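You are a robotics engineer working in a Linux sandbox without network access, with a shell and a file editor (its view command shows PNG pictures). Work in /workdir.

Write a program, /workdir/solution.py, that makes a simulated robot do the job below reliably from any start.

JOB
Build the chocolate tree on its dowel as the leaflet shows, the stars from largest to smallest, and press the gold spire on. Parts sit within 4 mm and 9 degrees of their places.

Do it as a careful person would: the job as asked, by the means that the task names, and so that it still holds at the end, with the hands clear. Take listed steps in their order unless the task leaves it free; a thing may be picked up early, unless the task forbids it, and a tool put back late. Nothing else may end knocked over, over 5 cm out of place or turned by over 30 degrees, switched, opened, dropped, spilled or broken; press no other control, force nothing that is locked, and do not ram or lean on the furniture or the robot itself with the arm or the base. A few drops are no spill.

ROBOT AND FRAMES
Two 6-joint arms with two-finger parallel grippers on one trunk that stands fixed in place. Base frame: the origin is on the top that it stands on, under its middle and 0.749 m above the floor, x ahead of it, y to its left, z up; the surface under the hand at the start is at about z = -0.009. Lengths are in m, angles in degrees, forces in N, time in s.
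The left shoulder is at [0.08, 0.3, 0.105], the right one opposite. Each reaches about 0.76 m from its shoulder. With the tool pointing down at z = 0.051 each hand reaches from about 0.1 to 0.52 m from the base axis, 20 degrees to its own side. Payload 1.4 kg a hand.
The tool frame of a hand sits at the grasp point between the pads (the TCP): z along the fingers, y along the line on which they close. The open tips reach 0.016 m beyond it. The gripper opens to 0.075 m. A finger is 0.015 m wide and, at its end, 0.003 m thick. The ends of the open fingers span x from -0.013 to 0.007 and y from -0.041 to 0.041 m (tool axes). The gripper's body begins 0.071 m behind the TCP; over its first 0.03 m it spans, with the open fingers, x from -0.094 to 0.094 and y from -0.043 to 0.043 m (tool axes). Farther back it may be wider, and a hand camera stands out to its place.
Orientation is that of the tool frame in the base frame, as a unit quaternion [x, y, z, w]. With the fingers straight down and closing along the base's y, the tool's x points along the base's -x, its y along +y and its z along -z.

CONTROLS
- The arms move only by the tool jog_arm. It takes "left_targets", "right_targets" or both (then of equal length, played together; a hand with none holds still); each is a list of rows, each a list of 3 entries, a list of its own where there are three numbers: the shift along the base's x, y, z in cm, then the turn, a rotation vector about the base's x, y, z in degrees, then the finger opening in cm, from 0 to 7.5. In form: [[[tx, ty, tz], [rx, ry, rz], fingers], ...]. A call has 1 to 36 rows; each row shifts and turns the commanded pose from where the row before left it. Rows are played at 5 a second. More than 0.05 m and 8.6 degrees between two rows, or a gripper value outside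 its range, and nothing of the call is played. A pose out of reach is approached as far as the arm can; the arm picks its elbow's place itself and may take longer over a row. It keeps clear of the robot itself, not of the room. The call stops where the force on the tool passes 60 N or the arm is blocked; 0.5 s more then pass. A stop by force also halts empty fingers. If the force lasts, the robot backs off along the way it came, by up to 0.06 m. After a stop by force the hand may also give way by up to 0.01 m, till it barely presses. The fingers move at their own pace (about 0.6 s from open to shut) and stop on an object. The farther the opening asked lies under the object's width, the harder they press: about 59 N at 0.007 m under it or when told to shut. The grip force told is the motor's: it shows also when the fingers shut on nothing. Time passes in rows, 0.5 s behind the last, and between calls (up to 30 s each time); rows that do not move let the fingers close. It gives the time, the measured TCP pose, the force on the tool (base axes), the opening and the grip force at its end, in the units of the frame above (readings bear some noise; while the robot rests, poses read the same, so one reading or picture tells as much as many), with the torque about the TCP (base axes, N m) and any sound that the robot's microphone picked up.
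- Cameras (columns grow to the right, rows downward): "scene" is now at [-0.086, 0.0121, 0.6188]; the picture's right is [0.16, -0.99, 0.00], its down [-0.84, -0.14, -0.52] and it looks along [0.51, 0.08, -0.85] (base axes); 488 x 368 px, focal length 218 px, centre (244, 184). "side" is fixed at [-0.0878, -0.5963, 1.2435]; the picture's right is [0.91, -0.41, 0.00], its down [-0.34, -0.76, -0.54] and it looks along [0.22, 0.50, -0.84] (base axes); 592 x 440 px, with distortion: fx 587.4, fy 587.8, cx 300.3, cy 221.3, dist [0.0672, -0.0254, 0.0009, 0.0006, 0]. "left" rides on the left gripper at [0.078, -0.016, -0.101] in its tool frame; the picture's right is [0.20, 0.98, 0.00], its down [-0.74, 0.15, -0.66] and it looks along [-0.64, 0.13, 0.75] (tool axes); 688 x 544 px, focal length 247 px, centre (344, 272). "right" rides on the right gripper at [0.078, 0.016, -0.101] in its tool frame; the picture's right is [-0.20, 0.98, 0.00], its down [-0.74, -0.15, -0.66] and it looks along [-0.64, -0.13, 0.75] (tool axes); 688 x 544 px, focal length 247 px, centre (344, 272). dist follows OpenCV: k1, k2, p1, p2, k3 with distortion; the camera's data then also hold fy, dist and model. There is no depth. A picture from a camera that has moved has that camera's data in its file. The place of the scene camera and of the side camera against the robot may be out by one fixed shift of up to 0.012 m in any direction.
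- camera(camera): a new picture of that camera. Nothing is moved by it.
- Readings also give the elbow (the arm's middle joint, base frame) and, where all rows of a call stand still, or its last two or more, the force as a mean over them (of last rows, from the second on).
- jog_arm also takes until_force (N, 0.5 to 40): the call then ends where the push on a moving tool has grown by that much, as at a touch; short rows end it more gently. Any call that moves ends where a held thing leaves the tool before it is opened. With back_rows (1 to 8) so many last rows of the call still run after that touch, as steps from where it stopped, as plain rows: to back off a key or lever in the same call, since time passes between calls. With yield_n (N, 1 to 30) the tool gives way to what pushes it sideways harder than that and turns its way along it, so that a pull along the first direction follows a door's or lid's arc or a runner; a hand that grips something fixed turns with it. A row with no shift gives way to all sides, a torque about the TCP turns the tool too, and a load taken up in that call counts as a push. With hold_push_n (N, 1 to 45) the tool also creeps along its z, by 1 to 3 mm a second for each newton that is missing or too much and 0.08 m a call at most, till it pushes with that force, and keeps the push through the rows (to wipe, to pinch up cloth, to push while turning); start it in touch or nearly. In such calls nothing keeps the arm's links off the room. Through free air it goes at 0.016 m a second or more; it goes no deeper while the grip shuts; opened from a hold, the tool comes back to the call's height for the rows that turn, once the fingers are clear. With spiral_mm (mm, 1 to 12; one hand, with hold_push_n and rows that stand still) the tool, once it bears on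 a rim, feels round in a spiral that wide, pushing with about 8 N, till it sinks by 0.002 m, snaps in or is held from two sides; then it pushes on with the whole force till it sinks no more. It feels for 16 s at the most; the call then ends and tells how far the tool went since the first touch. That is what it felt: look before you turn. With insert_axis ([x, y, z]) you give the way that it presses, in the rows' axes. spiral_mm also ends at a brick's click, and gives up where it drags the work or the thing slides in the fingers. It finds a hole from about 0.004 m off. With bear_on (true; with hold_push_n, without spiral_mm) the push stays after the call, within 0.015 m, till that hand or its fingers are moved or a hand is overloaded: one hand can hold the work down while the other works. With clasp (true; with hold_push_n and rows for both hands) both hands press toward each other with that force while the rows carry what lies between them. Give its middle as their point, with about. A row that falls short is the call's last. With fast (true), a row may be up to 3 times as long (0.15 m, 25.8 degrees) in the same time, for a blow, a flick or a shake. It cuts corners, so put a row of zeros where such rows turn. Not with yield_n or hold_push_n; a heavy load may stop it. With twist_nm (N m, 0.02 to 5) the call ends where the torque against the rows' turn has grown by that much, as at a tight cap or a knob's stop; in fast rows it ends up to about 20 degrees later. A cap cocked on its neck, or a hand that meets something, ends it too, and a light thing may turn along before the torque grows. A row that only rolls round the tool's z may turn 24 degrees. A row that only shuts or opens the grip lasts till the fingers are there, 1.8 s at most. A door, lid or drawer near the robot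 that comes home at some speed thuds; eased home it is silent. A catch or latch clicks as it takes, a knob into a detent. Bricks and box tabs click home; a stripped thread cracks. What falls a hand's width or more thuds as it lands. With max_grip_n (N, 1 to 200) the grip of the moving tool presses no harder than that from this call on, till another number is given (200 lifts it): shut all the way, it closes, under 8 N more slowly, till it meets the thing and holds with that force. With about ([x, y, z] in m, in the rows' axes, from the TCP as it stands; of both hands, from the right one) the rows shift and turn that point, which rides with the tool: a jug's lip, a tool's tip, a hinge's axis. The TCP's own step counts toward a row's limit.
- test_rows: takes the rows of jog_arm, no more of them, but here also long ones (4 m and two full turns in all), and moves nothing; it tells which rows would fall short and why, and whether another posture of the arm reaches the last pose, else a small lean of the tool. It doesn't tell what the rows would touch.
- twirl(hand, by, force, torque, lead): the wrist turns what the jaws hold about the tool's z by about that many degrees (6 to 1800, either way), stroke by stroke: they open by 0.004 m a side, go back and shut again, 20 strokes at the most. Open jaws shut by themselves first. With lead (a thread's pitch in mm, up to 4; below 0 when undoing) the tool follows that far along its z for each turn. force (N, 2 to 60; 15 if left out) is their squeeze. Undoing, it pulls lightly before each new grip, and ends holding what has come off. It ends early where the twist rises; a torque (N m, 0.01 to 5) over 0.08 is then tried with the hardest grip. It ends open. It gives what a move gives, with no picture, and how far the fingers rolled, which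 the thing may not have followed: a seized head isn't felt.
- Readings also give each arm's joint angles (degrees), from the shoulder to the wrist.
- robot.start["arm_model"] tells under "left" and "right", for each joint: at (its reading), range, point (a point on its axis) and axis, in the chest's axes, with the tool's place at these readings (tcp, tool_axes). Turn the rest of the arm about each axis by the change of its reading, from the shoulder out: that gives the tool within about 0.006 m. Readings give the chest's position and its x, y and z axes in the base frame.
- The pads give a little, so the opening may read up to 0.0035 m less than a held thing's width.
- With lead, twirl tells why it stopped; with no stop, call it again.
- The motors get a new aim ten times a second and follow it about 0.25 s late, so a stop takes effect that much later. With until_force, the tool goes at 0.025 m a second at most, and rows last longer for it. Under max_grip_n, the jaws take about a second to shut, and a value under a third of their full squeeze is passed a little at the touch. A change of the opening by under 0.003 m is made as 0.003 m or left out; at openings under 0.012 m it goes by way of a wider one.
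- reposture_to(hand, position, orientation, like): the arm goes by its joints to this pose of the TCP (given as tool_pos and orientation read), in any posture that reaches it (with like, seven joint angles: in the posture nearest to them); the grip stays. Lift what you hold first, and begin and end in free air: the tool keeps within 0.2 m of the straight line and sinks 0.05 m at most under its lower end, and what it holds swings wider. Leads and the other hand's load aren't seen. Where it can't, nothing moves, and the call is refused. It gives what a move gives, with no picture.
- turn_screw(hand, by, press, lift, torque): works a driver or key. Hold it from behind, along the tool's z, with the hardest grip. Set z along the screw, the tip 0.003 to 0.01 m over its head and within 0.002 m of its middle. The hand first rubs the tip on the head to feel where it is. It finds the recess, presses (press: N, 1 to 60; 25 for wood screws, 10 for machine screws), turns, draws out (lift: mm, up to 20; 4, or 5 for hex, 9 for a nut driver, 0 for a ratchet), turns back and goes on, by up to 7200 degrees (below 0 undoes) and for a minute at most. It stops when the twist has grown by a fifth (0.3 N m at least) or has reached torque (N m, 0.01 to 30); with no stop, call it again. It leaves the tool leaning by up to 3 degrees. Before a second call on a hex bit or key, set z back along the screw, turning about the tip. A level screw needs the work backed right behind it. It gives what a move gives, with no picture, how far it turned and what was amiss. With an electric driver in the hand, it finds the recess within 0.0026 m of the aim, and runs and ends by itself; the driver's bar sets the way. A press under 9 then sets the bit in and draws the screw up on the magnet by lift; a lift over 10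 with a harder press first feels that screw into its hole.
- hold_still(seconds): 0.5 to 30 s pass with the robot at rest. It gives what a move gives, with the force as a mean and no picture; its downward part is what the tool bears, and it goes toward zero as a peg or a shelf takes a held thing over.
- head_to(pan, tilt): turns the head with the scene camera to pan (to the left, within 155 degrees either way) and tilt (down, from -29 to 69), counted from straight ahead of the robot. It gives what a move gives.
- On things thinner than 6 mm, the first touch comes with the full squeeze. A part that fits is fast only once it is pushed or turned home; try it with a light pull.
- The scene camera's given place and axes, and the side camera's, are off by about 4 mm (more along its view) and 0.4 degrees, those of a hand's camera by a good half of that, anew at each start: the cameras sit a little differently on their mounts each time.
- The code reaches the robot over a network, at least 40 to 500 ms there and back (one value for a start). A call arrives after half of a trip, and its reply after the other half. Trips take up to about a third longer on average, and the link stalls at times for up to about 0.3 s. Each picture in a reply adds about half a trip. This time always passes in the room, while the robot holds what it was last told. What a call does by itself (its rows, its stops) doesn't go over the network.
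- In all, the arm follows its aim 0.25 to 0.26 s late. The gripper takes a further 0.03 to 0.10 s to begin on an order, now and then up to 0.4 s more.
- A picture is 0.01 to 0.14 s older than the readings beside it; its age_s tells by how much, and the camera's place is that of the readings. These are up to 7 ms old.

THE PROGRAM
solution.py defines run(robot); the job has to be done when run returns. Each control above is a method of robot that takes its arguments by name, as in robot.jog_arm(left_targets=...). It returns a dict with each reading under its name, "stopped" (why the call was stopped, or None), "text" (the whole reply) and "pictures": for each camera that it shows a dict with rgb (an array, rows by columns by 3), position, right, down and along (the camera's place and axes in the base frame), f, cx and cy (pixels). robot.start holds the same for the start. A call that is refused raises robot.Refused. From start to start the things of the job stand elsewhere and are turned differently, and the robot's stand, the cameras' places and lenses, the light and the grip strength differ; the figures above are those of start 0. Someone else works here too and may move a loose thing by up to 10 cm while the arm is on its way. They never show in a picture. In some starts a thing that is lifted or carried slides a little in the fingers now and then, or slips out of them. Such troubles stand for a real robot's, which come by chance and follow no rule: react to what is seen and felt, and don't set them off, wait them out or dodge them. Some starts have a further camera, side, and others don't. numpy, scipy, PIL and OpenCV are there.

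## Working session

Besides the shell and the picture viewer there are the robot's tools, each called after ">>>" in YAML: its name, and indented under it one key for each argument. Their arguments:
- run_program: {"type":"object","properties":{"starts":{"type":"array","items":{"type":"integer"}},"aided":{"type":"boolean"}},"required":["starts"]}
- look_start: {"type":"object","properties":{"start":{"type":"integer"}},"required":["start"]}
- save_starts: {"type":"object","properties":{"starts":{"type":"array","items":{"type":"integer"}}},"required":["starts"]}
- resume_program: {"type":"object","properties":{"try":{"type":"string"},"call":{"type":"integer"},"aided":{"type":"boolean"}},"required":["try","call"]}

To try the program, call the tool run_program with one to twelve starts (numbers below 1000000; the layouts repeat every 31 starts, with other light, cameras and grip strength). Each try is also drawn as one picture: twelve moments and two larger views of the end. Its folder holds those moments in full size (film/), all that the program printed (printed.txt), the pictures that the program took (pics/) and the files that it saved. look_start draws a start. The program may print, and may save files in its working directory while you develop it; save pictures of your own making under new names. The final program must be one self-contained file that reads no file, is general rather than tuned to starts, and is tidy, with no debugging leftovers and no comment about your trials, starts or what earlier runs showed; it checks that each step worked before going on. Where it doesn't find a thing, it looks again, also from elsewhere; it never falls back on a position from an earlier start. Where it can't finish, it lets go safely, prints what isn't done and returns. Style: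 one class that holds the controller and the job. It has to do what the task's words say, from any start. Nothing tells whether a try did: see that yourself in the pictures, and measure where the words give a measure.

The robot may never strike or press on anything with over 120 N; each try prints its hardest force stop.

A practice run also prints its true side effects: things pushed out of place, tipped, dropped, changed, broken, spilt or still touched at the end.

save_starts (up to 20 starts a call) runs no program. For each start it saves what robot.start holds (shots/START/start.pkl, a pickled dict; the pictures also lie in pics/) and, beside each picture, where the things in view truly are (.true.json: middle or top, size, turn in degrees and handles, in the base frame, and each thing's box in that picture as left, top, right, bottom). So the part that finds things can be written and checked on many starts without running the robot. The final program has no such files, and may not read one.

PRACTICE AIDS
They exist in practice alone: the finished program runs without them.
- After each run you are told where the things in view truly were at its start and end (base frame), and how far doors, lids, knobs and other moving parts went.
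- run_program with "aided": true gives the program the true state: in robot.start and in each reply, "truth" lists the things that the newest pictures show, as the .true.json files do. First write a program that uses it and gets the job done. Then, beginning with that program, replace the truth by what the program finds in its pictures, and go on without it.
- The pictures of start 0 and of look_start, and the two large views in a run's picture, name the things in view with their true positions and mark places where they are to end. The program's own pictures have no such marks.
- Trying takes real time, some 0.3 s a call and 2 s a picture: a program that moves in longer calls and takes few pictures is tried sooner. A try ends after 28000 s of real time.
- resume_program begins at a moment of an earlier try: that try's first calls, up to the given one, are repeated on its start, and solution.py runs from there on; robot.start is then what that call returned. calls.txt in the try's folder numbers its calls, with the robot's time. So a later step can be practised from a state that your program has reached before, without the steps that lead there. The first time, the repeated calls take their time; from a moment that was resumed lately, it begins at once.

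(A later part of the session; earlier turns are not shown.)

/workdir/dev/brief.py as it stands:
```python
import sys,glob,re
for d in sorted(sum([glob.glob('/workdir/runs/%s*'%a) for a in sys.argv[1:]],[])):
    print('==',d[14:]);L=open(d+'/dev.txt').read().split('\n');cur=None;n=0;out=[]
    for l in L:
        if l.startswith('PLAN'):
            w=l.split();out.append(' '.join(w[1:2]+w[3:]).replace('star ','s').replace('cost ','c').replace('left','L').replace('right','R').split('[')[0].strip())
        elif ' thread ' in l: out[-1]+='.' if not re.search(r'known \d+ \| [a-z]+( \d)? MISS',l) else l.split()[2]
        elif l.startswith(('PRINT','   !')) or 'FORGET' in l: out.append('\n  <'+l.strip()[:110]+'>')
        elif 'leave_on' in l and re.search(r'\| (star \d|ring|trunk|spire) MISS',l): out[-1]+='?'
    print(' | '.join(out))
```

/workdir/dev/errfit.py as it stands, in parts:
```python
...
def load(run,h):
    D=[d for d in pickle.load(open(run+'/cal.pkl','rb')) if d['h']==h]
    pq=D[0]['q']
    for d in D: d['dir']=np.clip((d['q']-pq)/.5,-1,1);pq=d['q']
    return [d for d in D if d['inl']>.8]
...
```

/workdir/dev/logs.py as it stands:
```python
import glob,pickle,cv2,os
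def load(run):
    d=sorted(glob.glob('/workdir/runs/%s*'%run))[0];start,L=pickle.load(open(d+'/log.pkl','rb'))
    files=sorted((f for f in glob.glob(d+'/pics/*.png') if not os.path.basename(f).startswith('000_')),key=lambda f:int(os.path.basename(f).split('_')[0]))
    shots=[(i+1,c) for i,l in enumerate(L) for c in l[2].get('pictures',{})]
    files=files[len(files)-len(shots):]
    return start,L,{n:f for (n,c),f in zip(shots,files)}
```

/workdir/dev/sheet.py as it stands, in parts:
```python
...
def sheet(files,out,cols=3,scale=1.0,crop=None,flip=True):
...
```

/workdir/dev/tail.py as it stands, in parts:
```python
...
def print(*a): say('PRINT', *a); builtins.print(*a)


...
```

>>> run_program:
  starts: [227,209,215,214,218,224,219,220,221,222,223,225]

```text
start 227: the program ran to its end; ended at 1236 s after 700 calls; force stops 0; side effects: tr star0 broken; picture: runs/049_start227/film.png
truly, at the start (base frame, m): marble tree foot middle [0.331, -0.218, 0.094], turned -97.0 degrees; chocolate trunk middle [0.42, 0.149, 0.004], turned -50.0 degrees; chocolate star middle [0.229, -0.629, -0.003], turned 15.0 degrees; white chocolate ring middle [0.144, -0.009, -0.002], turned 158.0 degrees; chocolate star middle [0.136, -0.125, -0.003], turned 146.0 degrees; white chocolate ring middle [0.35, -0.348, -0.002], turned 3.0 degrees; chocolate star middle [0.279, 0.145, -0.003], turned -87.0 degrees; white chocolate ring middle [0.274, -0.442, -0.002], turned -172.0 degrees; chocolate star middle [0.366, -0.431, -0.003], turned -18.0 degrees; white chocolate ring middle [0.484, -0.263, -0.002], turned -126.0 degrees; chocolate star middle [0.378, -0.061, -0.003], turned -152.0 degrees; white chocolate ring middle [0.531, 0.077, -0.002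], turned 1.0 degrees; chocolate star middle [0.116, -0.436, -0.003], turned -90.0 degrees; gold spire middle [0.564, -0.343, 0.005], turned 105.0 degrees; chocolate tree leaflet middle [0.678, 0.019, 0.124], turned -96.0 degrees
truly, at the end (base frame, m): marble tree foot middle [0.346, -0.236, 0.094], turned -97.0 degrees; chocolate trunk middle [0.346, -0.236, 0.028], turned -87.0 degrees; chocolate star middle [0.213, -0.125, 0.005], turned 162.0 degrees; white chocolate ring middle [0.144, -0.009, -0.002], turned 158.0 degrees; chocolate star middle [0.127, -0.131, -0.003], turned 130.0 degrees; white chocolate ring middle [0.35, -0.348, -0.002], turned 3.0 degrees; chocolate star middle [0.279, 0.145, -0.003], turned -87.0 degrees; white chocolate ring middle [0.274, -0.442, -0.002], turned -172.0 degrees; chocolate star middle [0.366, -0.431, -0.003], turned -18.0 degrees; white chocolate ring middle [0.484, -0.263, -0.002], turned -126.0 degrees; chocolate star middle [0.378, -0.061, -0.003], turned -152.0 degrees; white chocolate ring middle [0.531, 0.077, -0.002], turned 1.0 degrees; chocolate star middle [0.116, -0.436, -0.003], turned -90.0 degrees; gold spire middle [0.564, -0.343, 0.005], turned 105.0 degrees
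Trouble: the star 1 drooped in the fingers.
Trouble: the star 1 drooped in the fingers.
Trouble: the star 1 drooped in the fingers.
Trouble: the star 1 didn't go onto the dowel.
Trouble: the star 1 isn't where it was.
Trouble: the star 1 can't be found.
Trouble: the star 1 can't be found.
Trouble: the star 1 can't be found.
Trouble: the star 1 can't be found.
Trouble: the star 1 can't be found.
Trouble: the star 1 can't be found.
Trouble: the star 1 can't be found.
Not done: these parts aren't on the tree: star 1, ring, star 2, ring, star 3, ring, star 4, ring, star 5, ring, star 6, spire
stack 1 snapped False calls 700 pics 161 clock 1235.9 cpu 136

start 209: the program ran to its end; ended at 1348 s after 1029 calls; force stops 0; side effects: none; picture: runs/049_start209/film.png
truly, at the start (base frame, m): marble tree foot middle [0.361, -0.008, 0.099], turned -96.0 degrees; chocolate trunk middle [0.074, 0.137, 0.009], turned -76.0 degrees; chocolate star middle [0.369, -0.247, 0.002], turned 29.0 degrees; white chocolate ring middle [0.363, 0.474, 0.003], turned 74.0 degrees; chocolate star middle [0.306, 0.311, 0.002], turned 20.0 degrees; white chocolate ring middle [0.25, 0.143, 0.003], turned -118.0 degrees; chocolate star middle [0.177, 0.486, 0.002], turned -81.0 degrees; white chocolate ring middle [0.108, -0.014, 0.003], turned 10.0 degrees; chocolate star middle [0.549, 0.065, 0.002], turned 156.0 degrees; white chocolate ring middle [0.215, -0.115, 0.003], turned 108.0 degrees; chocolate star middle [0.368, 0.562, 0.002], turned 115.0 degrees; white chocolate ring middle [0.213, 0.02, 0.003], turned 176.0 degrees; chocolate star middle [0.112, -0.173, 0.002], turned 66.0 degrees; gold spire middle [0.348, 0.201, 0.009], turned 4.0 degrees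; chocolate tree leaflet middle [0.56, 0.356, 0.129], turned -89.0 degrees
truly, at the end (base frame, m): marble tree foot middle [0.362, -0.004, 0.099], turned -95.0 degrees; chocolate trunk middle [0.362, -0.004, 0.033], turned -162.0 degrees; chocolate star middle [0.362, -0.003, 0.052], turned 70.0 degrees; white chocolate ring middle [0.361, -0.003, 0.168], turned -6.0 degrees; chocolate star middle [0.362, -0.003, 0.078], turned -81.0 degrees; white chocolate ring middle [0.362, -0.003, 0.117], turned -143.0 degrees; chocolate star middle [0.362, -0.004, 0.104], turned 130.0 degrees; white chocolate ring middle [0.362, -0.004, 0.142], turned 84.0 degrees; chocolate star middle [0.362, -0.003, 0.13], turned 160.0 degrees; white chocolate ring middle [0.361, -0.003, 0.091], turned 134.0 degrees; chocolate star middle [0.361, -0.004, 0.155], turned 69.0 degrees; white chocolate ring middle [0.362, -0.003, 0.065], turned -174.0 degrees; chocolate star middle [0.361, -0.004, 0.181], turned 159.0 degrees; gold spire middle [0.362, -0.004, 0.222], turned -142.0 degrees; chocolate tree leaflet middle [0.56, 0.356, 0.129], turned -89.0 degrees
Trouble: the ring isn't where it was.
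stack 13 snapped True calls 1029 pics 169 clock 1347.6 cpu 58

start 215: the program ran to its end; ended at 1228 s after 950 calls; force stops 0; side effects: none; picture: runs/049_start215/film.png
truly, at the start (base frame, m): marble tree foot middle [0.377, 0.009, 0.097], turned -104.0 degrees; chocolate trunk middle [0.23, 0.122, 0.007], turned 108.0 degrees; chocolate star middle [0.36, -0.426, 0.0], turned -45.0 degrees; white chocolate ring middle [0.477, 0.305, 0.001], turned 61.0 degrees; chocolate star middle [0.402, 0.204, 0.0], turned -82.0 degrees; white chocolate ring middle [0.201, -0.09, 0.001], turned -68.0 degrees; chocolate star middle [0.272, 0.429, 0.0], turned -64.0 degrees; white chocolate ring middle [0.38, -0.299, 0.001], turned 28.0 degrees; chocolate star middle [0.379, -0.169, 0.0], turned 67.0 degrees; white chocolate ring middle [0.092, -0.18, 0.001], turned 61.0 degrees; chocolate star middle [0.211, 0.275, 0.0], turned 3.0 degrees; white chocolate ring middle [0.501, 0.221, 0.001], turned 62.0 degrees; chocolate star middle [0.276, -0.234, 0.0], turned -98.0 degrees; gold spire middle [0.532, -0.114, 0.008], turned -45.0 degrees; chocolate tree leaflet middle [0.635, 0.326, 0.127], turned -91.0 degrees
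truly, at the end (base frame, m): marble tree foot middle [0.377, 0.009, 0.097], turned -104.0 degrees; chocolate trunk middle [0.376, 0.009, 0.031], turned 73.0 degrees; chocolate star middle [0.377, 0.009, 0.05], turned 19.0 degrees; white chocolate ring middle [0.376, 0.009, 0.141], turned 21.0 degrees; chocolate star middle [0.376, 0.008, 0.076], turned -132.0 degrees; white chocolate ring middle [0.376, 0.009, 0.063], turned -32.0 degrees; chocolate star middle [0.376, 0.009, 0.102], turned 139.0 degrees; white chocolate ring middle [0.376, 0.009, 0.115], turned 78.0 degrees; chocolate star middle [0.377, 0.009, 0.128], turned 48.0 degrees; white chocolate ring middle [0.377, 0.008, 0.167], turned 155.0 degrees; chocolate star middle [0.376, 0.008, 0.154], turned -40.0 degrees; white chocolate ring middle [0.377, 0.009, 0.089], turned 18.0 degrees; chocolate star middle [0.376, 0.009, 0.18], turned -71.0 degrees; gold spire middle [0.377, 0.009, 0.221], turned -135.0 degrees; chocolate tree leaflet middle [0.635, 0.326, 0.127], turned -91.0 degrees
Trouble: the left arm was stopped: a pose was out of reach.
stack 13 snapped True calls 950 pics 159 clock 1227.5 cpu 47

start 214: the program ran to its end; ended at 1322 s after 1135 calls; force stops 0; side effects: none; picture: runs/049_start214/film.png
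truly, at the start (base frame, m): marble tree foot middle [0.292, 0.345, 0.094], turned -6.0 degrees; chocolate trunk middle [0.166, 0.195, 0.003], turned -58.0 degrees; chocolate star middle [0.241, -0.225, -0.004], turned 141.0 degrees; white chocolate ring middle [0.532, 0.401, -0.003], turned -48.0 degrees; chocolate star middle [0.65, 0.386, -0.004], turned -128.0 degrees; white chocolate ring middle [0.426, 0.226, -0.003], turned -5.0 degrees; chocolate star middle [0.45, 0.563, -0.004], turned 16.0 degrees; white chocolate ring middle [0.372, 0.184, -0.003], turned -5.0 degrees; chocolate star middle [0.31, 0.03, -0.004], turned -175.0 degrees; white chocolate ring middle [0.208, -0.008, -0.003], turned 121.0 degrees; chocolate star middle [0.451, 0.069, -0.004], turned -74.0 degrees; white chocolate ring middle [0.501, -0.021, -0.003], turned -94.0 degrees; chocolate star middle [0.046, -0.124, -0.004], turned 31.0 degrees; gold spire middle [0.436, -0.052, 0.004], turned 84.0 degrees; chocolate tree leaflet middle [0.768, 0.177, 0.123], turned -131.0 degrees
truly, at the end (base frame, m): marble tree foot middle [0.296, 0.346, 0.094], turned -6.0 degrees; chocolate trunk middle [0.296, 0.347, 0.027], turned -50.0 degrees; chocolate star middle [0.295, 0.346, 0.046], turned -101.0 degrees; white chocolate ring middle [0.295, 0.346, 0.111], turned -53.0 degrees; chocolate star middle [0.296, 0.347, 0.072], turned 169.0 degrees; white chocolate ring middle [0.296, 0.346, 0.059], turned -41.0 degrees; chocolate star middle [0.296, 0.346, 0.098], turned -101.0 degrees; white chocolate ring middle [0.296, 0.346, 0.085], turned 1.0 degrees; chocolate star middle [0.296, 0.346, 0.124], turned -131.0 degrees; white chocolate ring middle [0.296, 0.346, 0.137], turned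 -169.0 degrees; chocolate star middle [0.295, 0.346, 0.15], turned -41.0 degrees; white chocolate ring middle [0.295, 0.346, 0.163], turned -54.0 degrees; chocolate star middle [0.295, 0.346, 0.176], turned -131.0 degrees; gold spire middle [0.296, 0.346, 0.217], turned -114.0 degrees
stack 13 snapped True calls 1135 pics 164 clock 1321.8 cpu 62

start 218: the program ran to its end; ended at 1173 s after 1010 calls; force stops 0; side effects: none; picture: runs/049_start218/film.png
truly, at the start (base frame, m): marble tree foot middle [0.288, -0.028, 0.095], turned 142.0 degrees; chocolate trunk middle [0.342, 0.177, 0.005], turned 67.0 degrees; chocolate star middle [0.184, -0.213, -0.002], turned -170.0 degrees; white chocolate ring middle [0.357, 0.417, -0.001], turned -143.0 degrees; chocolate star middle [0.445, 0.235, -0.002], turned -143.0 degrees; white chocolate ring middle [0.469, 0.002, -0.001], turned 42.0 degrees; chocolate star middle [0.548, 0.442, -0.002], turned -107.0 degrees; white chocolate ring middle [0.417, 0.064, -0.001], turned -44.0 degrees; chocolate star middle [0.235, 0.227, -0.002], turned -160.0 degrees; white chocolate ring middle [0.477, -0.174, -0.001], turned -168.0 degrees; chocolate star middle [0.661, 0.231, -0.002], turned 167.0 degrees; white chocolate ring middle [0.612, 0.138, -0.001], turned 148.0 degrees; chocolate star middle [0.038, 0.102, -0.002], turned -180.0 degrees; gold spire middle [0.09, -0.055, 0.006], turned 70.0 degrees; chocolate tree leaflet middle [0.76, 0.088, 0.125], turned -134.0 degrees
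truly, at the end (base frame, m): marble tree foot middle [0.276, 0.064, 0.095], turned 142.0 degrees; chocolate trunk middle [0.276, 0.065, 0.029], turned 96.0 degrees; chocolate star middle [0.275, 0.065, 0.048], turned -140.0 degrees; white chocolate ring middle [0.276, 0.064, 0.165], turned 137.0 degrees; chocolate star middle [0.276, 0.064, 0.074], turned -171.0 degrees; white chocolate ring middle [0.275, 0.064, 0.087], turned 70.0 degrees; chocolate star middle [0.275, 0.065, 0.1], turned 160.0 degrees; white chocolate ring middle [0.276, 0.065, 0.061], turned -60.0 degrees; chocolate star middle [0.275, 0.064, 0.126], turned -170.0 degrees; white chocolate ring middle [0.275, 0.065, 0.113], turned -107.0 degrees; chocolate star middle [0.275, 0.064, 0.152], turned 100.0 degrees; white chocolate ring middle [0.275, 0.064, 0.139], turned 108.0 degrees; chocolate star middle [0.275, 0.065, 0.178], turned -51.0 degrees; gold spire middle [0.276, 0.064, 0.219], turned -105.0 degrees
stack 13 snapped True calls 1010 pics 157 clock 1173.2 cpu 50

start 224: the program ran to its end; ended at 1226 s after 1065 calls; force stops 0; side effects: none; picture: runs/049_start224/film.png
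truly, at the start (base frame, m): marble tree foot middle [0.41, 0.102, 0.097], turned -166.0 degrees; chocolate trunk middle [0.272, 0.278, 0.007], turned 114.0 degrees; chocolate star middle [0.241, -0.266, 0.0], turned -13.0 degrees; white chocolate ring middle [0.426, 0.369, 0.001], turned 114.0 degrees; chocolate star middle [0.555, 0.243, 0.0], turned -149.0 degrees; white chocolate ring middle [0.184, 0.155, 0.001], turned 78.0 degrees; chocolate star middle [0.396, 0.478, 0.0], turned -50.0 degrees; white chocolate ring middle [0.473, -0.132, 0.001], turned -122.0 degrees; chocolate star middle [0.267, -0.02, 0.0], turned -168.0 degrees; white chocolate ring middle [0.438, -0.081, 0.001], turned 25.0 degrees; chocolate star middle [0.628, 0.383, 0.0], turned 140.0 degrees; white chocolate ring middle [0.607, 0.112, 0.001], turned 63.0 degrees; chocolate star middle [0.12, -0.145, 0.0], turned 58.0 degrees; gold spire middle [0.508, -0.039, 0.008], turned 69.0 degrees; chocolate tree leaflet middle [0.789, 0.092, 0.127], turned -136.0 degrees
truly, at the end (base frame, m): marble tree foot middle [0.418, 0.097, 0.097], turned -166.0 degrees; chocolate trunk middle [0.418, 0.097, 0.031], turned 89.0 degrees; chocolate star middle [0.418, 0.097, 0.05], turned 61.0 degrees; white chocolate ring middle [0.418, 0.097, 0.141], turned 70.0 degrees; chocolate star middle [0.418, 0.097, 0.076], turned 151.0 degrees; white chocolate ring middle [0.418, 0.097, 0.167], turned 154.0 degrees; chocolate star middle [0.417, 0.097, 0.102], turned -119.0 degrees; white chocolate ring middle [0.418, 0.097, 0.115], turned -107.0 degrees; chocolate star middle [0.418, 0.097, 0.128], turned -149.0 degrees; white chocolate ring middle [0.418, 0.097, 0.063], turned 40.0 degrees; chocolate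 star middle [0.418, 0.098, 0.154], turned 121.0 degrees; white chocolate ring middle [0.418, 0.097, 0.089], turned 76.0 degrees; chocolate star middle [0.418, 0.097, 0.18], turned 91.0 degrees; gold spire middle [0.418, 0.097, 0.221], turned 164.0 degrees
Trouble: things have moved round the star 1.
Trouble: the ring isn't where it was.
stack 13 snapped True calls 1065 pics 170 clock 1226.3 cpu 90

start 219: the program ran to its end; ended at 1144 s after 1014 calls; force stops 0; side effects: none; picture: runs/049_start219/film.png
truly, at the start (base frame, m): marble tree foot middle [0.343, 0.17, 0.098], turned -82.0 degrees; chocolate trunk middle [0.532, 0.109, 0.008], turned 160.0 degrees; chocolate star middle [0.553, -0.166, 0.001], turned 32.0 degrees; white chocolate ring middle [0.166, 0.076, 0.002], turned -118.0 degrees; chocolate star middle [0.395, 0.363, 0.001], turned 116.0 degrees; white chocolate ring middle [0.615, 0.032, 0.002], turned -136.0 degrees; chocolate star middle [0.181, 0.477, 0.001], turned 144.0 degrees; white chocolate ring middle [0.378, -0.114, 0.002], turned 166.0 degrees; chocolate star middle [0.386, -0.001, 0.001], turned -86.0 degrees; white chocolate ring middle [0.28, 0.034, 0.002], turned -115.0 degrees; chocolate star middle [0.445, 0.539, 0.001], turned -170.0 degrees; white chocolate ring middle [0.202, 0.197, 0.002], turned -179.0 degrees; chocolate star middle [0.284, -0.276, 0.001], turned 164.0 degrees; gold spire middle [0.468, 0.102, 0.008], turned -83.0 degrees; chocolate tree leaflet middle [0.626, 0.412, 0.127], turned -88.0 degrees
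truly, at the end (base frame, m): marble tree foot middle [0.351, 0.179, 0.098], turned -77.0 degrees; chocolate trunk middle [0.351, 0.179, 0.032], turned 101.0 degrees; chocolate star middle [0.351, 0.18, 0.051], turned 92.0 degrees; white chocolate ring middle [0.351, 0.179, 0.116], turned -63.0 degrees; chocolate star middle [0.351, 0.179, 0.077], turned 62.0 degrees; white chocolate ring middle [0.351, 0.179, 0.167], turned -111.0 degrees; chocolate star middle [0.35, 0.18, 0.103], turned 32.0 degrees; white chocolate ring middle [0.351, 0.179, 0.141], turned -154.0 degrees; chocolate star middle [0.351, 0.179, 0.129], turned -118.0 degrees; white chocolate ring middle [0.351, 0.179, 0.09], turned -91.0 degrees; chocolate star middle [0.351, 0.179, 0.154], turned 151.0 degrees; white chocolate ring middle [0.351, 0.179, 0.064], turned -112.0 degrees; chocolate star middle [0.351, 0.179, 0.18], turned -178.0 degrees; gold spire middle [0.351, 0.179, 0.221], turned 167.0 degrees; chocolate tree leaflet middle [0.626, 0.412, 0.127], turned -88.0 degrees
Trouble: the spire isn't where it was.
stack 13 snapped True calls 1014 pics 157 clock 1143.7 cpu 54

start 220: the program ran to its end; ended at 2160 s after 1530 calls; force stops 0; side effects: none; picture: runs/049_start220/film.png
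truly, at the start (base frame, m): marble tree foot middle [0.339, -0.125, 0.095], turned -92.0 degrees; chocolate trunk middle [0.121, -0.177, 0.004], turned 58.0 degrees; chocolate star middle [0.473, -0.478, -0.003], turned -101.0 degrees; white chocolate ring middle [0.218, 0.24, -0.002], turned 20.0 degrees; chocolate star middle [0.254, 0.077, -0.003], turned 91.0 degrees; white chocolate ring middle [0.488, -0.138, -0.002], turned 82.0 degrees; chocolate star middle [0.378, 0.094, -0.003], turned 2.0 degrees; white chocolate ring middle [0.351, -0.335, -0.002], turned 93.0 degrees; chocolate star middle [0.231, -0.388, -0.003], turned -122.0 degrees; white chocolate ring middle [0.239, -0.239, -0.002], turned -73.0 degrees; chocolate star middle [0.405, 0.284, -0.003], turned 92.0 degrees; white chocolate ring middle [0.591, -0.202, -0.002], turned 39.0 degrees; chocolate star middle [0.447, -0.293, -0.003], turned -63.0 degrees; gold spire middle [0.234, -0.087, 0.005], turned -127.0 degrees; chocolate tree leaflet middle [0.664, 0.119, 0.124], turned -92.0 degrees
truly, at the end (base frame, m): marble tree foot middle [0.339, -0.125, 0.095], turned -92.0 degrees; chocolate trunk middle [0.339, -0.125, 0.028], turned 118.0 degrees; chocolate star middle [0.339, -0.125, 0.047], turned -61.0 degrees; white chocolate ring middle [0.338, -0.125, 0.138], turned -25.0 degrees; chocolate star middle [0.338, -0.125, 0.073], turned 90.0 degrees; white chocolate ring middle [0.339, -0.125, 0.06], turned 97.0 degrees; chocolate star middle [0.338, -0.125, 0.099], turned -1.0 degrees; white chocolate ring middle [0.339, -0.125, 0.086], turned 138.0 degrees; chocolate star middle [0.338, -0.125, 0.125], turned 30.0 degrees; white chocolate ring middle [0.223, 0.057, 0.005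], turned -151.0 degrees; chocolate star middle [0.339, -0.125, 0.151], turned 60.0 degrees; white chocolate ring middle [0.338, -0.125, 0.112], turned 70.0 degrees; chocolate star middle [0.447, -0.293, -0.003], turned -63.0 degrees; gold spire middle [0.234, -0.087, 0.005], turned -127.0 degrees
Trouble: the ring didn't go onto the dowel.
Trouble: the ring isn't where it was.
Trouble: the star 3 slipped out of the fingers.
Trouble: the ring can't be found.
Trouble: the ring can't be found.
Trouble: the ring can't be found.
Trouble: the ring can't be found.
Trouble: the ring can't be found.
Trouble: the ring can't be found.
Trouble: the ring can't be found.
Trouble: the ring can't be found.
Trouble: the ring can't be found.
Trouble: the ring can't be found.
Trouble: the ring can't be found.
Trouble: the ring can't be found.
Not done: these parts aren't on the tree: ring, star 6, spire
stack 10 snapped False calls 1530 pics 319 clock 2159.5 cpu 209

start 221: the program ran to its end; ended at 1320 s after 1066 calls; force stops 0; side effects: none; picture: runs/049_start221/film.png
truly, at the start (base frame, m): marble tree foot middle [0.315, -0.068, 0.099], turned 97.0 degrees; chocolate trunk middle [0.459, -0.16, 0.009], turned 59.0 degrees; chocolate star middle [0.271, -0.459, 0.002], turned 85.0 degrees; white chocolate ring middle [0.255, -0.195, 0.003], turned -89.0 degrees; chocolate star middle [0.216, 0.125, 0.002], turned -11.0 degrees; white chocolate ring middle [0.19, 0.007, 0.003], turned -112.0 degrees; chocolate star middle [0.296, 0.314, 0.002], turned 85.0 degrees; white chocolate ring middle [0.126, -0.423, 0.003], turned -148.0 degrees; chocolate star middle [0.437, -0.26, 0.002], turned -32.0 degrees; white chocolate ring middle [0.313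, -0.341, 0.003], turned 72.0 degrees; chocolate star middle [0.403, 0.201, 0.002], turned -50.0 degrees; white chocolate ring middle [0.394, 0.113, 0.003], turned 24.0 degrees; chocolate star middle [0.051, -0.162, 0.002], turned 38.0 degrees; gold spire middle [0.159, -0.144, 0.01], turned -177.0 degrees; chocolate tree leaflet middle [0.597, 0.132, 0.129], turned -96.0 degrees
truly, at the end (base frame, m): marble tree foot middle [0.317, -0.069, 0.099], turned 97.0 degrees; chocolate trunk middle [0.317, -0.069, 0.033], turned 83.0 degrees; chocolate star middle [0.316, -0.069, 0.052], turned -170.0 degrees; white chocolate ring middle [0.316, -0.069, 0.065], turned -89.0 degrees; chocolate star middle [0.317, -0.069, 0.078], turned -19.0 degrees; white chocolate ring middle [0.317, -0.069, 0.091], turned -111.0 degrees; chocolate star middle [0.316, -0.069, 0.104], turned 71.0 degrees; white chocolate ring middle [0.316, -0.069, 0.169], turned 27.0 degrees; chocolate star middle [0.317, -0.069, 0.13], turned 41.0 degrees; white chocolate ring middle [0.317, -0.069, 0.143], turned 126.0 degrees; chocolate star middle [0.316, -0.069, 0.156], turned -109.0 degrees; white chocolate ring middle [0.317, -0.07, 0.117], turned 30.0 degrees; chocolate star middle [0.317, -0.07, 0.182], turned 100.0 degrees; gold spire middle [0.317, -0.069, 0.223], turned -52.0 degrees; chocolate tree leaflet middle [0.597, 0.132, 0.129], turned -96.0 degrees
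Trouble: the star 4 slipped out of the fingers.
Trouble: the spire isn't where it was.
Trouble: the spire slipped out of the fingers.
stack 13 snapped True calls 1066 pics 169 clock 1319.6 cpu 57

start 222: the program ran to its end; ended at 1253 s after 1036 calls; force stops 0; side effects: none; picture: runs/049_start222/film.png
truly, at the start (base frame, m): marble tree foot middle [0.289, -0.058, 0.095], turned -90.0 degrees; chocolate trunk middle [0.184, 0.175, 0.005], turned 6.0 degrees; chocolate star middle [0.393, -0.367, -0.002], turned 27.0 degrees; white chocolate ring middle [0.341, 0.182, -0.001], turned -24.0 degrees; chocolate star middle [0.382, 0.087, -0.002], turned -4.0 degrees; white chocolate ring middle [0.434, -0.056, -0.001], turned -169.0 degrees; chocolate star middle [0.247, 0.318, -0.002], turned -166.0 degrees; white chocolate ring middle [0.41, -0.13, -0.001], turned 31.0 degrees; chocolate star middle [0.302, -0.214, -0.002], turned -96.0 degrees; white chocolate ring middle [0.487, -0.152, -0.001], turned -73.0 degrees; chocolate star middle [0.374, 0.268, -0.002], turned -172.0 degrees; white chocolate ring middle [0.264, 0.194, -0.001], turned 145.0 degrees; chocolate star middle [0.376, -0.531, -0.002], turned -17.0 degrees; gold spire middle [0.154, -0.227, 0.006], turned 40.0 degrees; chocolate tree leaflet middle [0.611, 0.209, 0.125], turned -92.0 degrees
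truly, at the end (base frame, m): marble tree foot middle [0.287, -0.046, 0.095], turned -91.0 degrees; chocolate trunk middle [0.287, -0.045, 0.029], turned -20.0 degrees; chocolate star middle [0.286, -0.046, 0.048], turned 79.0 degrees; white chocolate ring middle [0.287, -0.045, 0.139], turned -30.0 degrees; chocolate star middle [0.286, -0.046, 0.074], turned -12.0 degrees; white chocolate ring middle [0.287, -0.046, 0.087], turned -168.0 degrees; chocolate star middle [0.286, -0.046, 0.1], turned 139.0 degrees; white chocolate ring middle [0.286, -0.046, 0.061], turned 31.0 degrees; chocolate star middle [0.287, -0.045, 0.126], turned -66.0 degrees; white chocolate ring middle [0.287, -0.046, 0.113], turned -32.0 degrees; chocolate star middle [0.287, -0.046, 0.152], turned 141.0 degrees; white chocolate ring middle [0.287, -0.045, 0.165], turned 118.0 degrees; chocolate star middle [0.287, -0.045, 0.178], turned 22.0 degrees; gold spire middle [0.287, -0.046, 0.219], turned 111.0 degrees; chocolate tree leaflet middle [0.611, 0.209, 0.125], turned -92.0 degrees
Trouble: the star 4 isn't where it was.
stack 13 snapped True calls 1036 pics 169 clock 1252.7 cpu 57

start 223: the program ran to its end; ended at 1250 s after 1044 calls; force stops 0; side effects: none; picture: runs/049_start223/film.png
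truly, at the start (base frame, m): marble tree foot middle [0.363, -0.026, 0.103], turned -80.0 degrees; chocolate trunk middle [0.211, 0.078, 0.013], turned -56.0 degrees; chocolate star middle [0.574, -0.191, 0.006], turned -9.0 degrees; white chocolate ring middle [0.134, -0.041, 0.007], turned -7.0 degrees; chocolate star middle [0.307, 0.197, 0.006], turned -90.0 degrees; white chocolate ring middle [0.184, 0.166, 0.007], turned 103.0 degrees; chocolate star middle [0.289, 0.357, 0.006], turned 39.0 degrees; white chocolate ring middle [0.239, -0.241, 0.007], turned 33.0 degrees; chocolate star middle [0.397, -0.178, 0.006], turned -157.0 degrees; white chocolate ring middle [0.472, -0.33, 0.007], turned -97.0 degrees; chocolate star middle [0.413, 0.3, 0.006], turned -82.0 degrees; white chocolate ring middle [0.568, 0.023, 0.007], turned -143.0 degrees; chocolate star middle [0.279, -0.432, 0.006], turned 162.0 degrees; gold spire middle [0.478, 0.026, 0.013], turned -72.0 degrees; chocolate tree leaflet middle [0.563, 0.322, 0.132], turned -85.0 degrees
truly, at the end (base frame, m): marble tree foot middle [0.366, -0.024, 0.103], turned -80.0 degrees; chocolate trunk middle [0.366, -0.025, 0.037], turned -105.0 degrees; chocolate star middle [0.366, -0.024, 0.056], turned 10.0 degrees; white chocolate ring middle [0.365, -0.024, 0.095], turned 20.0 degrees; chocolate star middle [0.365, -0.024, 0.082], turned -80.0 degrees; white chocolate ring middle [0.365, -0.024, 0.147], turned 68.0 degrees; chocolate star middle [0.366, -0.024, 0.108], turned -50.0 degrees; white chocolate ring middle [0.366, -0.023, 0.121], turned 58.0 degrees; chocolate star middle [0.365, -0.024, 0.134], turned -80.0 degrees; white chocolate ring middle [0.366, -0.024, 0.172], turned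 -42.0 degrees; chocolate star middle [0.365, -0.024, 0.159], turned -110.0 degrees; white chocolate ring middle [0.366, -0.025, 0.069], turned -160.0 degrees; chocolate star middle [0.365, -0.024, 0.185], turned -138.0 degrees; gold spire middle [0.366, -0.024, 0.226], turned -150.0 degrees; chocolate tree leaflet middle [0.563, 0.322, 0.132], turned -85.0 degrees
stack 13 snapped True calls 1044 pics 168 clock 1250.3 cpu 57

start 225: the program ran to its end; ended at 1244 s after 1201 calls; force stops 0; side effects: none; picture: runs/049_start225/film.png
truly, at the start (base frame, m): marble tree foot middle [0.493, -0.149, 0.102], turned -22.0 degrees; chocolate trunk middle [0.212, 0.097, 0.012], turned -54.0 degrees; chocolate star middle [0.399, -0.431, 0.005], turned -133.0 degrees; white chocolate ring middle [0.259, 0.174, 0.006], turned 57.0 degrees; chocolate star middle [0.373, 0.047, 0.005], turned -101.0 degrees; white chocolate ring middle [0.374, 0.197, 0.006], turned 178.0 degrees; chocolate star middle [0.252, 0.392, 0.005], turned 38.0 degrees; white chocolate ring middle [0.248, -0.436, 0.006], turned 70.0 degrees; chocolate star middle [0.184, -0.084, 0.005], turned 85.0 degrees; white chocolate ring middle [0.29, -0.081, 0.006], turned -101.0 degrees; chocolate star middle [0.454, 0.277, 0.005], turned 65.0 degrees; white chocolate ring middle [0.483, 0.366, 0.006], turned 83.0 degrees; chocolate star middle [0.078, -0.129, 0.005], turned 34.0 degrees; gold spire middle [0.274, -0.295, 0.012], turned 178.0 degrees; chocolate tree leaflet middle [0.645, 0.195, 0.132], turned -93.0 degrees
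truly, at the end (base frame, m): marble tree foot middle [0.495, -0.148, 0.102], turned -22.0 degrees; chocolate trunk middle [0.495, -0.148, 0.036], turned -153.0 degrees; chocolate star middle [0.495, -0.148, 0.055], turned -69.0 degrees; white chocolate ring middle [0.494, -0.148, 0.146], turned 10.0 degrees; chocolate star middle [0.494, -0.148, 0.081], turned -159.0 degrees; white chocolate ring middle [0.495, -0.148, 0.094], turned 140.0 degrees; chocolate star middle [0.495, -0.149, 0.107], turned -129.0 degrees; white chocolate ring middle [0.494, -0.148, 0.12], turned 91.0 degrees; chocolate star middle [0.494, -0.149, 0.133], turned -39.0 degrees; white chocolate ring middle [0.494, -0.148, 0.068], turned -126.0 degrees; chocolate star middle [0.495, -0.148, 0.159], turned -10.0 degrees; white chocolate ring middle [0.495, -0.148, 0.172], turned -27.0 degrees; chocolate star middle [0.494, -0.148, 0.185], turned 20.0 degrees; gold spire middle [0.495, -0.148, 0.225], turned -155.0 degrees
Trouble: the ring isn't where it was.
stack 13 snapped True calls 1201 pics 178 clock 1244.1 cpu 57
```

```bash
cd /workdir; sed -n 14,140p runs/049_start227/dev.txt | cut -c1-170
```

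```text
  glance 36 foot True [ 0. -0.]
  look 37 r survey fits 10 known 13
  look 40 r survey fits 2 known 13
  look 43 r survey fits 8 known 15
  look 46 r survey fits 7 known 15
  look 49 r survey fits 9 known 15
PLAN 55 t87 trunk right h45 a50 cost 2.5  [40.6 16.2]
  look 59 r confirm fits 2 known 15 | trunk q0.89 n154
  look 61 r confirm fits 3 known 15 | trunk q0.93 n145
  grasp 65 True 36.8 9.6
  look 70 r pick fits 3 known 15 | trunk q0.92 n60 | foot MISS
  look 73 r thread fits 6 known 15 | trunk q0.88 n60 | foot q0.98 n152 | off [ 0.4  1.1 26. ]
  look 80 l thread fits 3 known 15 | trunk q0.70 n68 | foot q0.94 n109 | off [-0.6 -0.5  1.8]
  look 81 r thread fits 6 known 15 | trunk q0.85 n61 | foot q0.95 n221 | off [-0.6  0.1  3.3]
  look 86 r entered fits 7 known 15 | trunk q0.86 n61 | foot q0.96 n230 | off [-0.4  0.2 -7.9]
  look 87 l entered fits 3 known 15 | trunk q0.66 n53 | foot q1.00 n89 | off [ 0.1  0.3 -8.2]
  look 96 r leave_on_dowel fits 8 known 15 | foot q0.98 n267 | trunk q0.92 n97
PLAN 104 t160 star 1 right h285 a40 cost 0.2  [ 21.3 -61.4]
  look 107 r confirm fits 1 known 15 | star 1 q0.91 n353
  look 110 r confirm fits 1 known 15 | star 1 q0.91 n281
  grasp 116 True 68.5 8.0
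  tight 122 67.4 9.3 11.797164090000004
  look 127 r pick fits 0 known 15 | star 1 MISS | foot MISS
  look 133 r confirm fits 1 known 15 | star 1 q0.91 n332
PRINT Trouble: the star 1 drooped in the fingers.
PLAN 138 t194 star 1 right h283 a40 cost 0.2  [ 21.3 -61.6]
  look 141 r confirm fits 1 known 15 | star 1 q0.92 n342
  look 147 r confirm fits 1 known 15 | star 1 q0.90 n277
  grasp 155 True 67.4 6.9
  tight 158 66.2 9.5 9.63
  look 163 r pick fits 0 known 15 | star 1 MISS | foot MISS
  look 169 r confirm fits 1 known 15 | star 1 q0.91 n313
PRINT Trouble: the star 1 drooped in the fingers.
PLAN 174 t230 star 1 right h282 a40 cost 0.2  [ 21.4 -61.7]
  look 177 r confirm fits 1 known 15 | star 1 q0.91 n343
  look 183 r confirm fits 1 known 15 | star 1 q0.90 n280
  grasp 188 True 66.0 9.7
  tight 194 66.0 9.4 9.63
  look 199 r pick fits 0 known 15 | star 1 MISS | foot MISS
  look 205 r confirm fits 1 known 15 | star 1 q0.89 n313
PRINT Trouble: the star 1 drooped in the fingers.
PLAN 210 t268 star 1 right h281 a40 cost 0.2  [ 21.3 -62. ]
  look 213 r confirm fits 1 known 15 | star 1 q0.89 n344
  look 217 r confirm fits 1 known 15 | star 1 q0.89 n277
  grasp 225 True 65.1 7.9
  tight 231 64.2 10.9 9.63
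  look 236 r pick fits 0 known 15 | star 1 MISS | foot MISS
  look 239 r thread fits 7 known 15 | star 1 MISS | foot q0.69 n249 | off [-1.4 -3.3 23.4]
  look 246 l thread fits 2 known 15 | star 1 MISS | foot q0.95 n98 | off [-0.1  0.4  4.2]
  look 247 r thread fits 9 known 15 | star 1 MISS | foot q0.72 n253 | off [-0.4  0.8  4. ]
  look 251 r entered fits 9 known 15 | star 1 MISS | foot q0.71 n249 | off [ 0.   0.3 -6.7]
  look 252 l entered fits 2 known 15 | star 1 MISS | foot q0.96 n80 | off [ 0.   0.3 -6.7]
  look 255 l thread fits 2 known 15 | star 1 MISS | foot q0.94 n93 | off [ 0.3 -0.1  3.8]
  look 256 r thread fits 9 known 15 | star 1 MISS | foot q0.72 n250 | off [0.5 0.1 3.5]
  look 263 r entered fits 9 known 15 | star 1 MISS | foot q0.71 n251 | off [-1.5  0.  -8.2]
  look 264 l entered fits 2 known 15 | star 1 MISS | foot q0.98 n78 | off [-1.4  0.  -8.2]
  look 271 l thread fits 2 known 15 | star 1 MISS | foot q0.93 n93 | off [-0.1  0.3  3.6]
  look 272 r thread fits 9 known 15 | star 1 MISS | foot q0.71 n251 | off [0.  0.7 3.3]
  look 278 r entered fits 9 known 15 | star 1 MISS | foot q0.73 n251 | off [-2.2  0.7 -7.9]
  look 279 l entered fits 2 known 15 | star 1 MISS | foot q1.00 n78 | off [-2.2  0.7 -7.9]
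  look 286 l thread fits 2 known 15 | star 1 MISS | foot q0.94 n98 | off [-0.   0.1  4.6]
  look 287 r thread fits 8 known 15 | star 1 MISS | foot q0.73 n252 | off [-0.   0.7  4.3]
  look 292 r entered fits 9 known 15 | star 1 MISS | foot q0.71 n250 | off [-2.9 -1.5 -8. ]
  look 293 l entered fits 2 known 15 | star 1 MISS | foot q0.99 n79 | off [-2.9 -1.5 -8. ]
PRINT Trouble: the star 1 didn't go onto the dowel.
  look 298 r put_down fits 3 known 15 | star 1 MISS | foot q0.97 n75
  look 305 r confirm fits 5 known 15 | star 1 MISS
  FORGET 308 star 1
  look 308 r inspect fits 8 known 14
PRINT Trouble: the star 1 isn't where it was.
  look 313 l survey fits 11 known 14
  look 316 l survey fits 10 known 14
  look 321 r survey fits 9 known 14
  look 324 r survey fits 8 known 14
  look 329 l survey fits 1 known 14
  look 334 r survey fits 7 known 14
  look 339 l survey fits 3 known 14
  look 342 l survey fits 9 known 14
  look 347 r survey fits 3 known 14
  look 350 r survey fits 6 known 14
  look 353 r survey fits 6 known 14
  look 358 l survey fits 8 known 14
  look 361 l survey fits 9 known 14
  look 366 r survey fits 2 known 14
  FORGET 366 ring
  FORGET 366 star 2
  FORGET 366 ring
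  FORGET 366 star 3
  FORGET 366 ring
  FORGET 366 star 4
  FORGET 366 ring
  FORGET 366 star 5
  FORGET 366 ring
  FORGET 366 star 6
  FORGET 366 spire
PRINT Trouble: the star 1 can't be found.
  look 369 r survey fits 8 known 9
  look 372 r survey fits 6 known 10
  look 377 l survey fits 8 known 12
  look 380 l survey fits 8 known 12
  look 385 r survey fits 7 known 13
  look 390 l survey fits 8 known 13
  look 393 l survey fits 8 known 13
  look 398 r survey fits 8 known 13
  look 401 r survey fits 7 known 14
  look 405 r survey fits 3 known 14
  look 409 r survey fits 2 known 14
  look 412 r survey fits 1 known 14
  look 417 l survey fits 8 known 14
  look 420 l survey fits 9 known 14
  FORGET 420 ring
  FORGET 420 star 2
  FORGET 420 ring
  FORGET 420 star 3
  FORGET 420 ring
  FORGET 420 star 4
  FORGET 420 ring
  FORGET 420 star 5
  FORGET 420 ring
  FORGET 420 star 6
  FORGET 420 spire
PRINT Trouble: the star 1 can't be found.
  look 425 r survey fits 6 known 7
  look 430 l survey fits 7 known 12
  look 435 r survey fits 3 known 12
  look 440 l survey fits 8 known 13
  look 445 r survey fits 8 known 14
```

```bash
cd /workdir; python dev/brief.py 049_start220 | cut -c1-700 | head -20; cat dev/sp.py; cat dev/sheet.py
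```

```text
== 049_start220
59 trunk L h240 a45 c3.8... | 108 s1 R h349 a35 c0.0..... | 179 ring L h285 a50 c0.7... | 244 s2 R h61 a35 c0.1..... | 322 ring L h315 a45 c0.3.....rlrlrlrlrl | 
  <PRINT Trouble: the ring didn't go onto the dowel.> | 
  <FORGET 439 ring> | 
  <PRINT Trouble: the ring isn't where it was.> | 447 ring R h345 a40 c0.2... | 505 s3 R h32 a35 c0.0 | 
  <! 540 stopped in row 5 (right hand): the held thing left the tool; the commanded pose is now the measured one > | 
  <FORGET 540 star 3> | 
  <PRINT Trouble: the star 3 slipped out of the fingers.> | 549 s3 R h363 a35 c0.2... | 623 ring R h0 a35 c0.0... | 674 s4 R h268 a35 c0.5....... | 
  <FORGET 747 ring> | 755 ring R h75 a35 c0.0... | 810 s5 L h362 a45 c0.2..... | 
  <FORGET 926 star 6> | 
  <FORGET 926 spire> | 
  <PRINT Trouble: the ring can't be found.> | 
  <FORGET 982 star 6> | 
  <FORGET 982 spire> | 
  <PRINT Trouble: the ring can't be found.> | 
  <FORGET 1036 star 6> | 
  <FORGET 1036 spire> | 
  <PRINT Trouble: the ring can't be found.> | 
  <FORGET 1092 star 6> | 
  <FORGET 1092 spire> | 
import sys,glob,re,pickle
import numpy as np
for d in sorted(sum([glob.glob('/workdir/runs/%s*'%a) for a in sys.argv[1:]],[])):
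    try: L=open(d+'/dev.txt').read().split('\n')
    except: continue
    cur=None;o={}
    for l in L:
        if l.startswith('PLAN'): w=l.split(); cur=w[3]+(w[4] if w[3]=='star' else '')
        if l.startswith('  grasp'):
            w=l.split(); o.setdefault(cur,[]).append(w[3]+'/'+w[4])
    print(d[14:], ' '.join(k+':'+','.join(o.get(k,[])[:3]) for k in ('spire','trunk','ring','star1')))
import sys,glob,cv2,numpy as np,os
def sheet(files,out,cols=3,scale=1.0,crop=None,flip=True):
    ims=[]
    for f in files:
        im=cv2.imread(f) if isinstance(f,str) else f
        if flip and isinstance(f,str) and ('left' in f or 'right' in f): im=im[::-1,::-1]
        if crop: im=im[crop[1]:crop[3],crop[0]:crop[2]]
        im=cv2.resize(im,None,fx=scale,fy=scale,interpolation=cv2.INTER_CUBIC if scale>1 else cv2.INTER_AREA).copy()
        if isinstance(f,str): cv2.putText(im,os.path.basename(f)[:-4],(3,14),0,0.5,(0,255,255),1)
        ims.append(im)
    h=max(i.shape[0] for i in ims);w=max(i.shape[1] for i in ims)
    ims=[np.pad(i,((0,h-i.shape[0]),(0,w-i.shape[1]),(0,0))) for i in ims]
    while len(ims)%cols: ims.append(ims[0]*0)
    cv2.imwrite(out,np.vstack([np.hstack(ims[i:i+cols]) for i in range(0,len(ims),cols)]))
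```

```bash
cd /workdir; python - <<'E'
import sys;sys.path.insert(0,'/workdir/dev')
from replay import *
st,L,F=load('049_start227')
for n in list(range(111,128))+list(range(148,164)):
    nm,k,r=L[n-1]
    if nm=='jog_arm': print(n,{a:b for a,b in k.items() if 'targets' not in a},r['right_finger_gap'],r['right_gripper_force'],r['clock'])
sheet([F[n] for n in (110,127,163,236,246,305)],'v/a.png',3,0.75)
st,L,F=load('049_start220')
print([n for n in F if 320<n<445])
E
grep -n "look 3[2-9]\|look 4[0-4]\|grasp 3[2-9]" runs/049_start220/dev.txt | cut -c1-170 | tail -42; cat dev/sp2.py
```

```text
111 {} 0.0747 0.1 167.8
112 {} 0.0747 0.0 169.3
113 {} 0.0747 0.0 170.2
114 {} 0.0747 0.1 171.1
115 {'max_grip_n': 8} 0.0685 8.1 172.6
116 {} 0.0685 8.0 173.8
117 {'max_grip_n': 10.700000000000001} 0.0685 7.9 174.9
118 {'max_grip_n': 11.449000000000002} 0.0685 8.3 176.0
119 {'max_grip_n': 12.250430000000003} 0.0685 8.1 177.1
120 {'max_grip_n': 13.107960100000005} 0.0685 8.0 178.2
121 {'max_grip_n': 14.025517307000007} 0.0674 9.3 179.4
122 {'max_grip_n': 13.107960100000005} 0.0674 9.3 180.5
126 {} 0.0672 8.5 183.4
148 {} 0.075 0.1 205.6
149 {} 0.075 0.1 206.5
150 {} 0.075 0.0 207.4
151 {} 0.075 0.2 208.9
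152 {} 0.075 0.1 209.9
153 {} 0.075 0.1 210.8
154 {'max_grip_n': 8} 0.0674 6.9 212.3
155 {} 0.0674 6.9 213.4
156 {'max_grip_n': 10.700000000000001} 0.0674 6.9 214.6
157 {'max_grip_n': 11.449000000000002} 0.0662 9.7 215.7
158 {'max_grip_n': 10.700000000000001} 0.0662 9.5 216.8
162 {} 0.066 9.0 219.5
[326, 329, 343, 346, 354, 355, 360, 361, 368, 369, 376, 377, 384, 385, 392, 393, 400, 401, 406, 407, 409, 410, 417, 418, 425, 426, 431, 436, 439]
12:  look 32 r survey fits 10 known 15
14:  look 36 r survey fits 9 known 15
15:  look 39 r survey fits 7 known 15
16:  look 42 r survey fits 6 known 15
70:  look 326 l confirm fits 9 known 15 | ring q0.88 n105
71:  look 329 l confirm fits 7 known 15 | ring q0.95 n98
72:  grasp 338 True 27.7 6.5
73:  look 343 l pick fits 9 known 15 | ring q0.78 n51 | foot q0.82 n236
74:  look 346 l thread fits 7 known 15 | ring q0.71 n76 | foot q0.91 n150 | off [-2.7 -0.8 28.7]
75:  look 354 r thread fits 8 known 15 | ring q0.79 n25 | foot q0.92 n117 | off [ 0.7 -0.4  5.3]
76:  look 355 l thread fits 7 known 15 | ring q0.84 n71 | foot q0.83 n180 | off [ 1.3 -0.4  2.7]
77:  look 360 r thread fits 8 known 15 | ring q0.87 n38 | foot q0.92 n119 | off [-0.2  0.2  6.1]
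78:  look 361 l thread fits 7 known 15 | ring q0.79 n74 | foot q0.89 n180 | off [-0.3  1.   6. ]
79:  look 368 l entered fits 6 known 15 | ring MISS | foot q0.89 n159 | off [ 4.3 -7.6 -5.3]
80:  look 369 r entered fits 7 known 15 | ring MISS | foot q0.92 n107 | off [ 4.3 -7.6 -5.3]
81:  look 376 r thread fits 7 known 15 | ring MISS | foot q0.93 n119 | off [0.4 0.2 4.5]
82:  look 377 l thread fits 6 known 15 | ring MISS | foot q0.86 n163 | off [1.5 0.6 5.7]
83:  look 384 r thread fits 7 known 15 | ring MISS | foot q0.92 n119 | off [ 0.4 -1.7  4.3]
84:  look 385 l thread fits 6 known 15 | ring MISS | foot q0.86 n164 | off [ 2.2 -0.7  5.2]
85:  look 392 r thread fits 7 known 15 | ring MISS | foot q0.93 n115 | off [-2.3  2.1  2.2]
86:  look 393 l thread fits 7 known 15 | ring MISS | foot q0.87 n154 | off [-3.   2.   2.9]
87:  look 400 l entered fits 6 known 15 | ring MISS | foot q0.89 n160 | off [ 3.1 -6.  -2.4]
88:  look 401 r entered fits 7 known 15 | ring MISS | foot q0.94 n110 | off [ 3.1 -6.  -2.3]
89:  look 406 r thread fits 7 known 15 | ring MISS | foot q0.94 n119 | off [ 0.1 -0.   4.2]
90:  look 407 l thread fits 7 known 15 | ring MISS | foot q0.84 n156 | off [-0.3  0.3  4.1]
91:  look 409 l entered fits 6 known 15 | ring MISS | foot q0.88 n158 | off [ 2.1 -2.6 -2.2]
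92:  look 410 r entered fits 7 known 15 | ring MISS | foot q0.91 n111 | off [ 2.1 -2.6 -2.2]
93:  look 417 r thread fits 7 known 15 | ring MISS | foot q0.94 n115 | off [-0.4  0.6  2.5]
94:  look 418 l thread fits 7 known 15 | ring MISS | foot q0.86 n155 | off [-0.4  0.9  1.7]
95:  look 425 l entered fits 6 known 15 | ring MISS | foot q0.90 n156 | off [ 0.9 -1.6 -2.2]
96:  look 426 r entered fits 7 known 15 | ring MISS | foot q0.91 n111 | off [ 0.8 -1.6 -2.2]
98:  look 431 l put_down fits 4 known 15 | ring MISS | foot q0.93 n125
99:  look 436 l confirm fits 7 known 15 | ring MISS
101:  look 439 l inspect fits 7 known 14
import sys,glob,re,pickle
import numpy as np
W=dict(spire=23.8,trunk=37.6,ring=28,star1=70,star2=62,star3=54,star4=47,star5=40,star6=33)
seen=set();R={k:[] for k in ('spire','trunk','ring')}
for d in sorted(glob.glob('/workdir/runs/0[1-9]*'),reverse=True):
    try: L=open(d+'/dev.txt').read().split('\n')
    except: continue
    G=[]
    for l in L:
        if l.startswith('PLAN'):
            w=l.split(); w=[x for x in w if not re.match(r't\d',x)]; k=2; cur=w[k]+(w[k+1] if w[k]=='star' else ''); arm='left' if 'left' in w else 'right'
        if l.startswith('  grasp'):
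            w=l.split()
            try:
                if w[2]=='True' and float(w[4])<13: G.append((cur,arm,float(w[3])+.11*float(w[4])-W[cur],float(w[4])))
            except: pass
    s=d.split('start')[1]
    if s in seen or not any(g[0]=='spire' for g in G): continue
    seen.add(s)
    for k in R:
        o=[g[2]-np.median([h[2] for h in G if h[1]==g[1] and h[0]!=k] or [0]) for g in G if g[0]==k]
        if o: R[k].append((round(min(o) if k!='ring' else np.median(o),1),s))
print(len(seen))
for k in R: print(k,' '.join('%.1f(%s)'%x for x in sorted(R[k])[:14]),'... median',np.median([x[0] for x in R[k]]))
```

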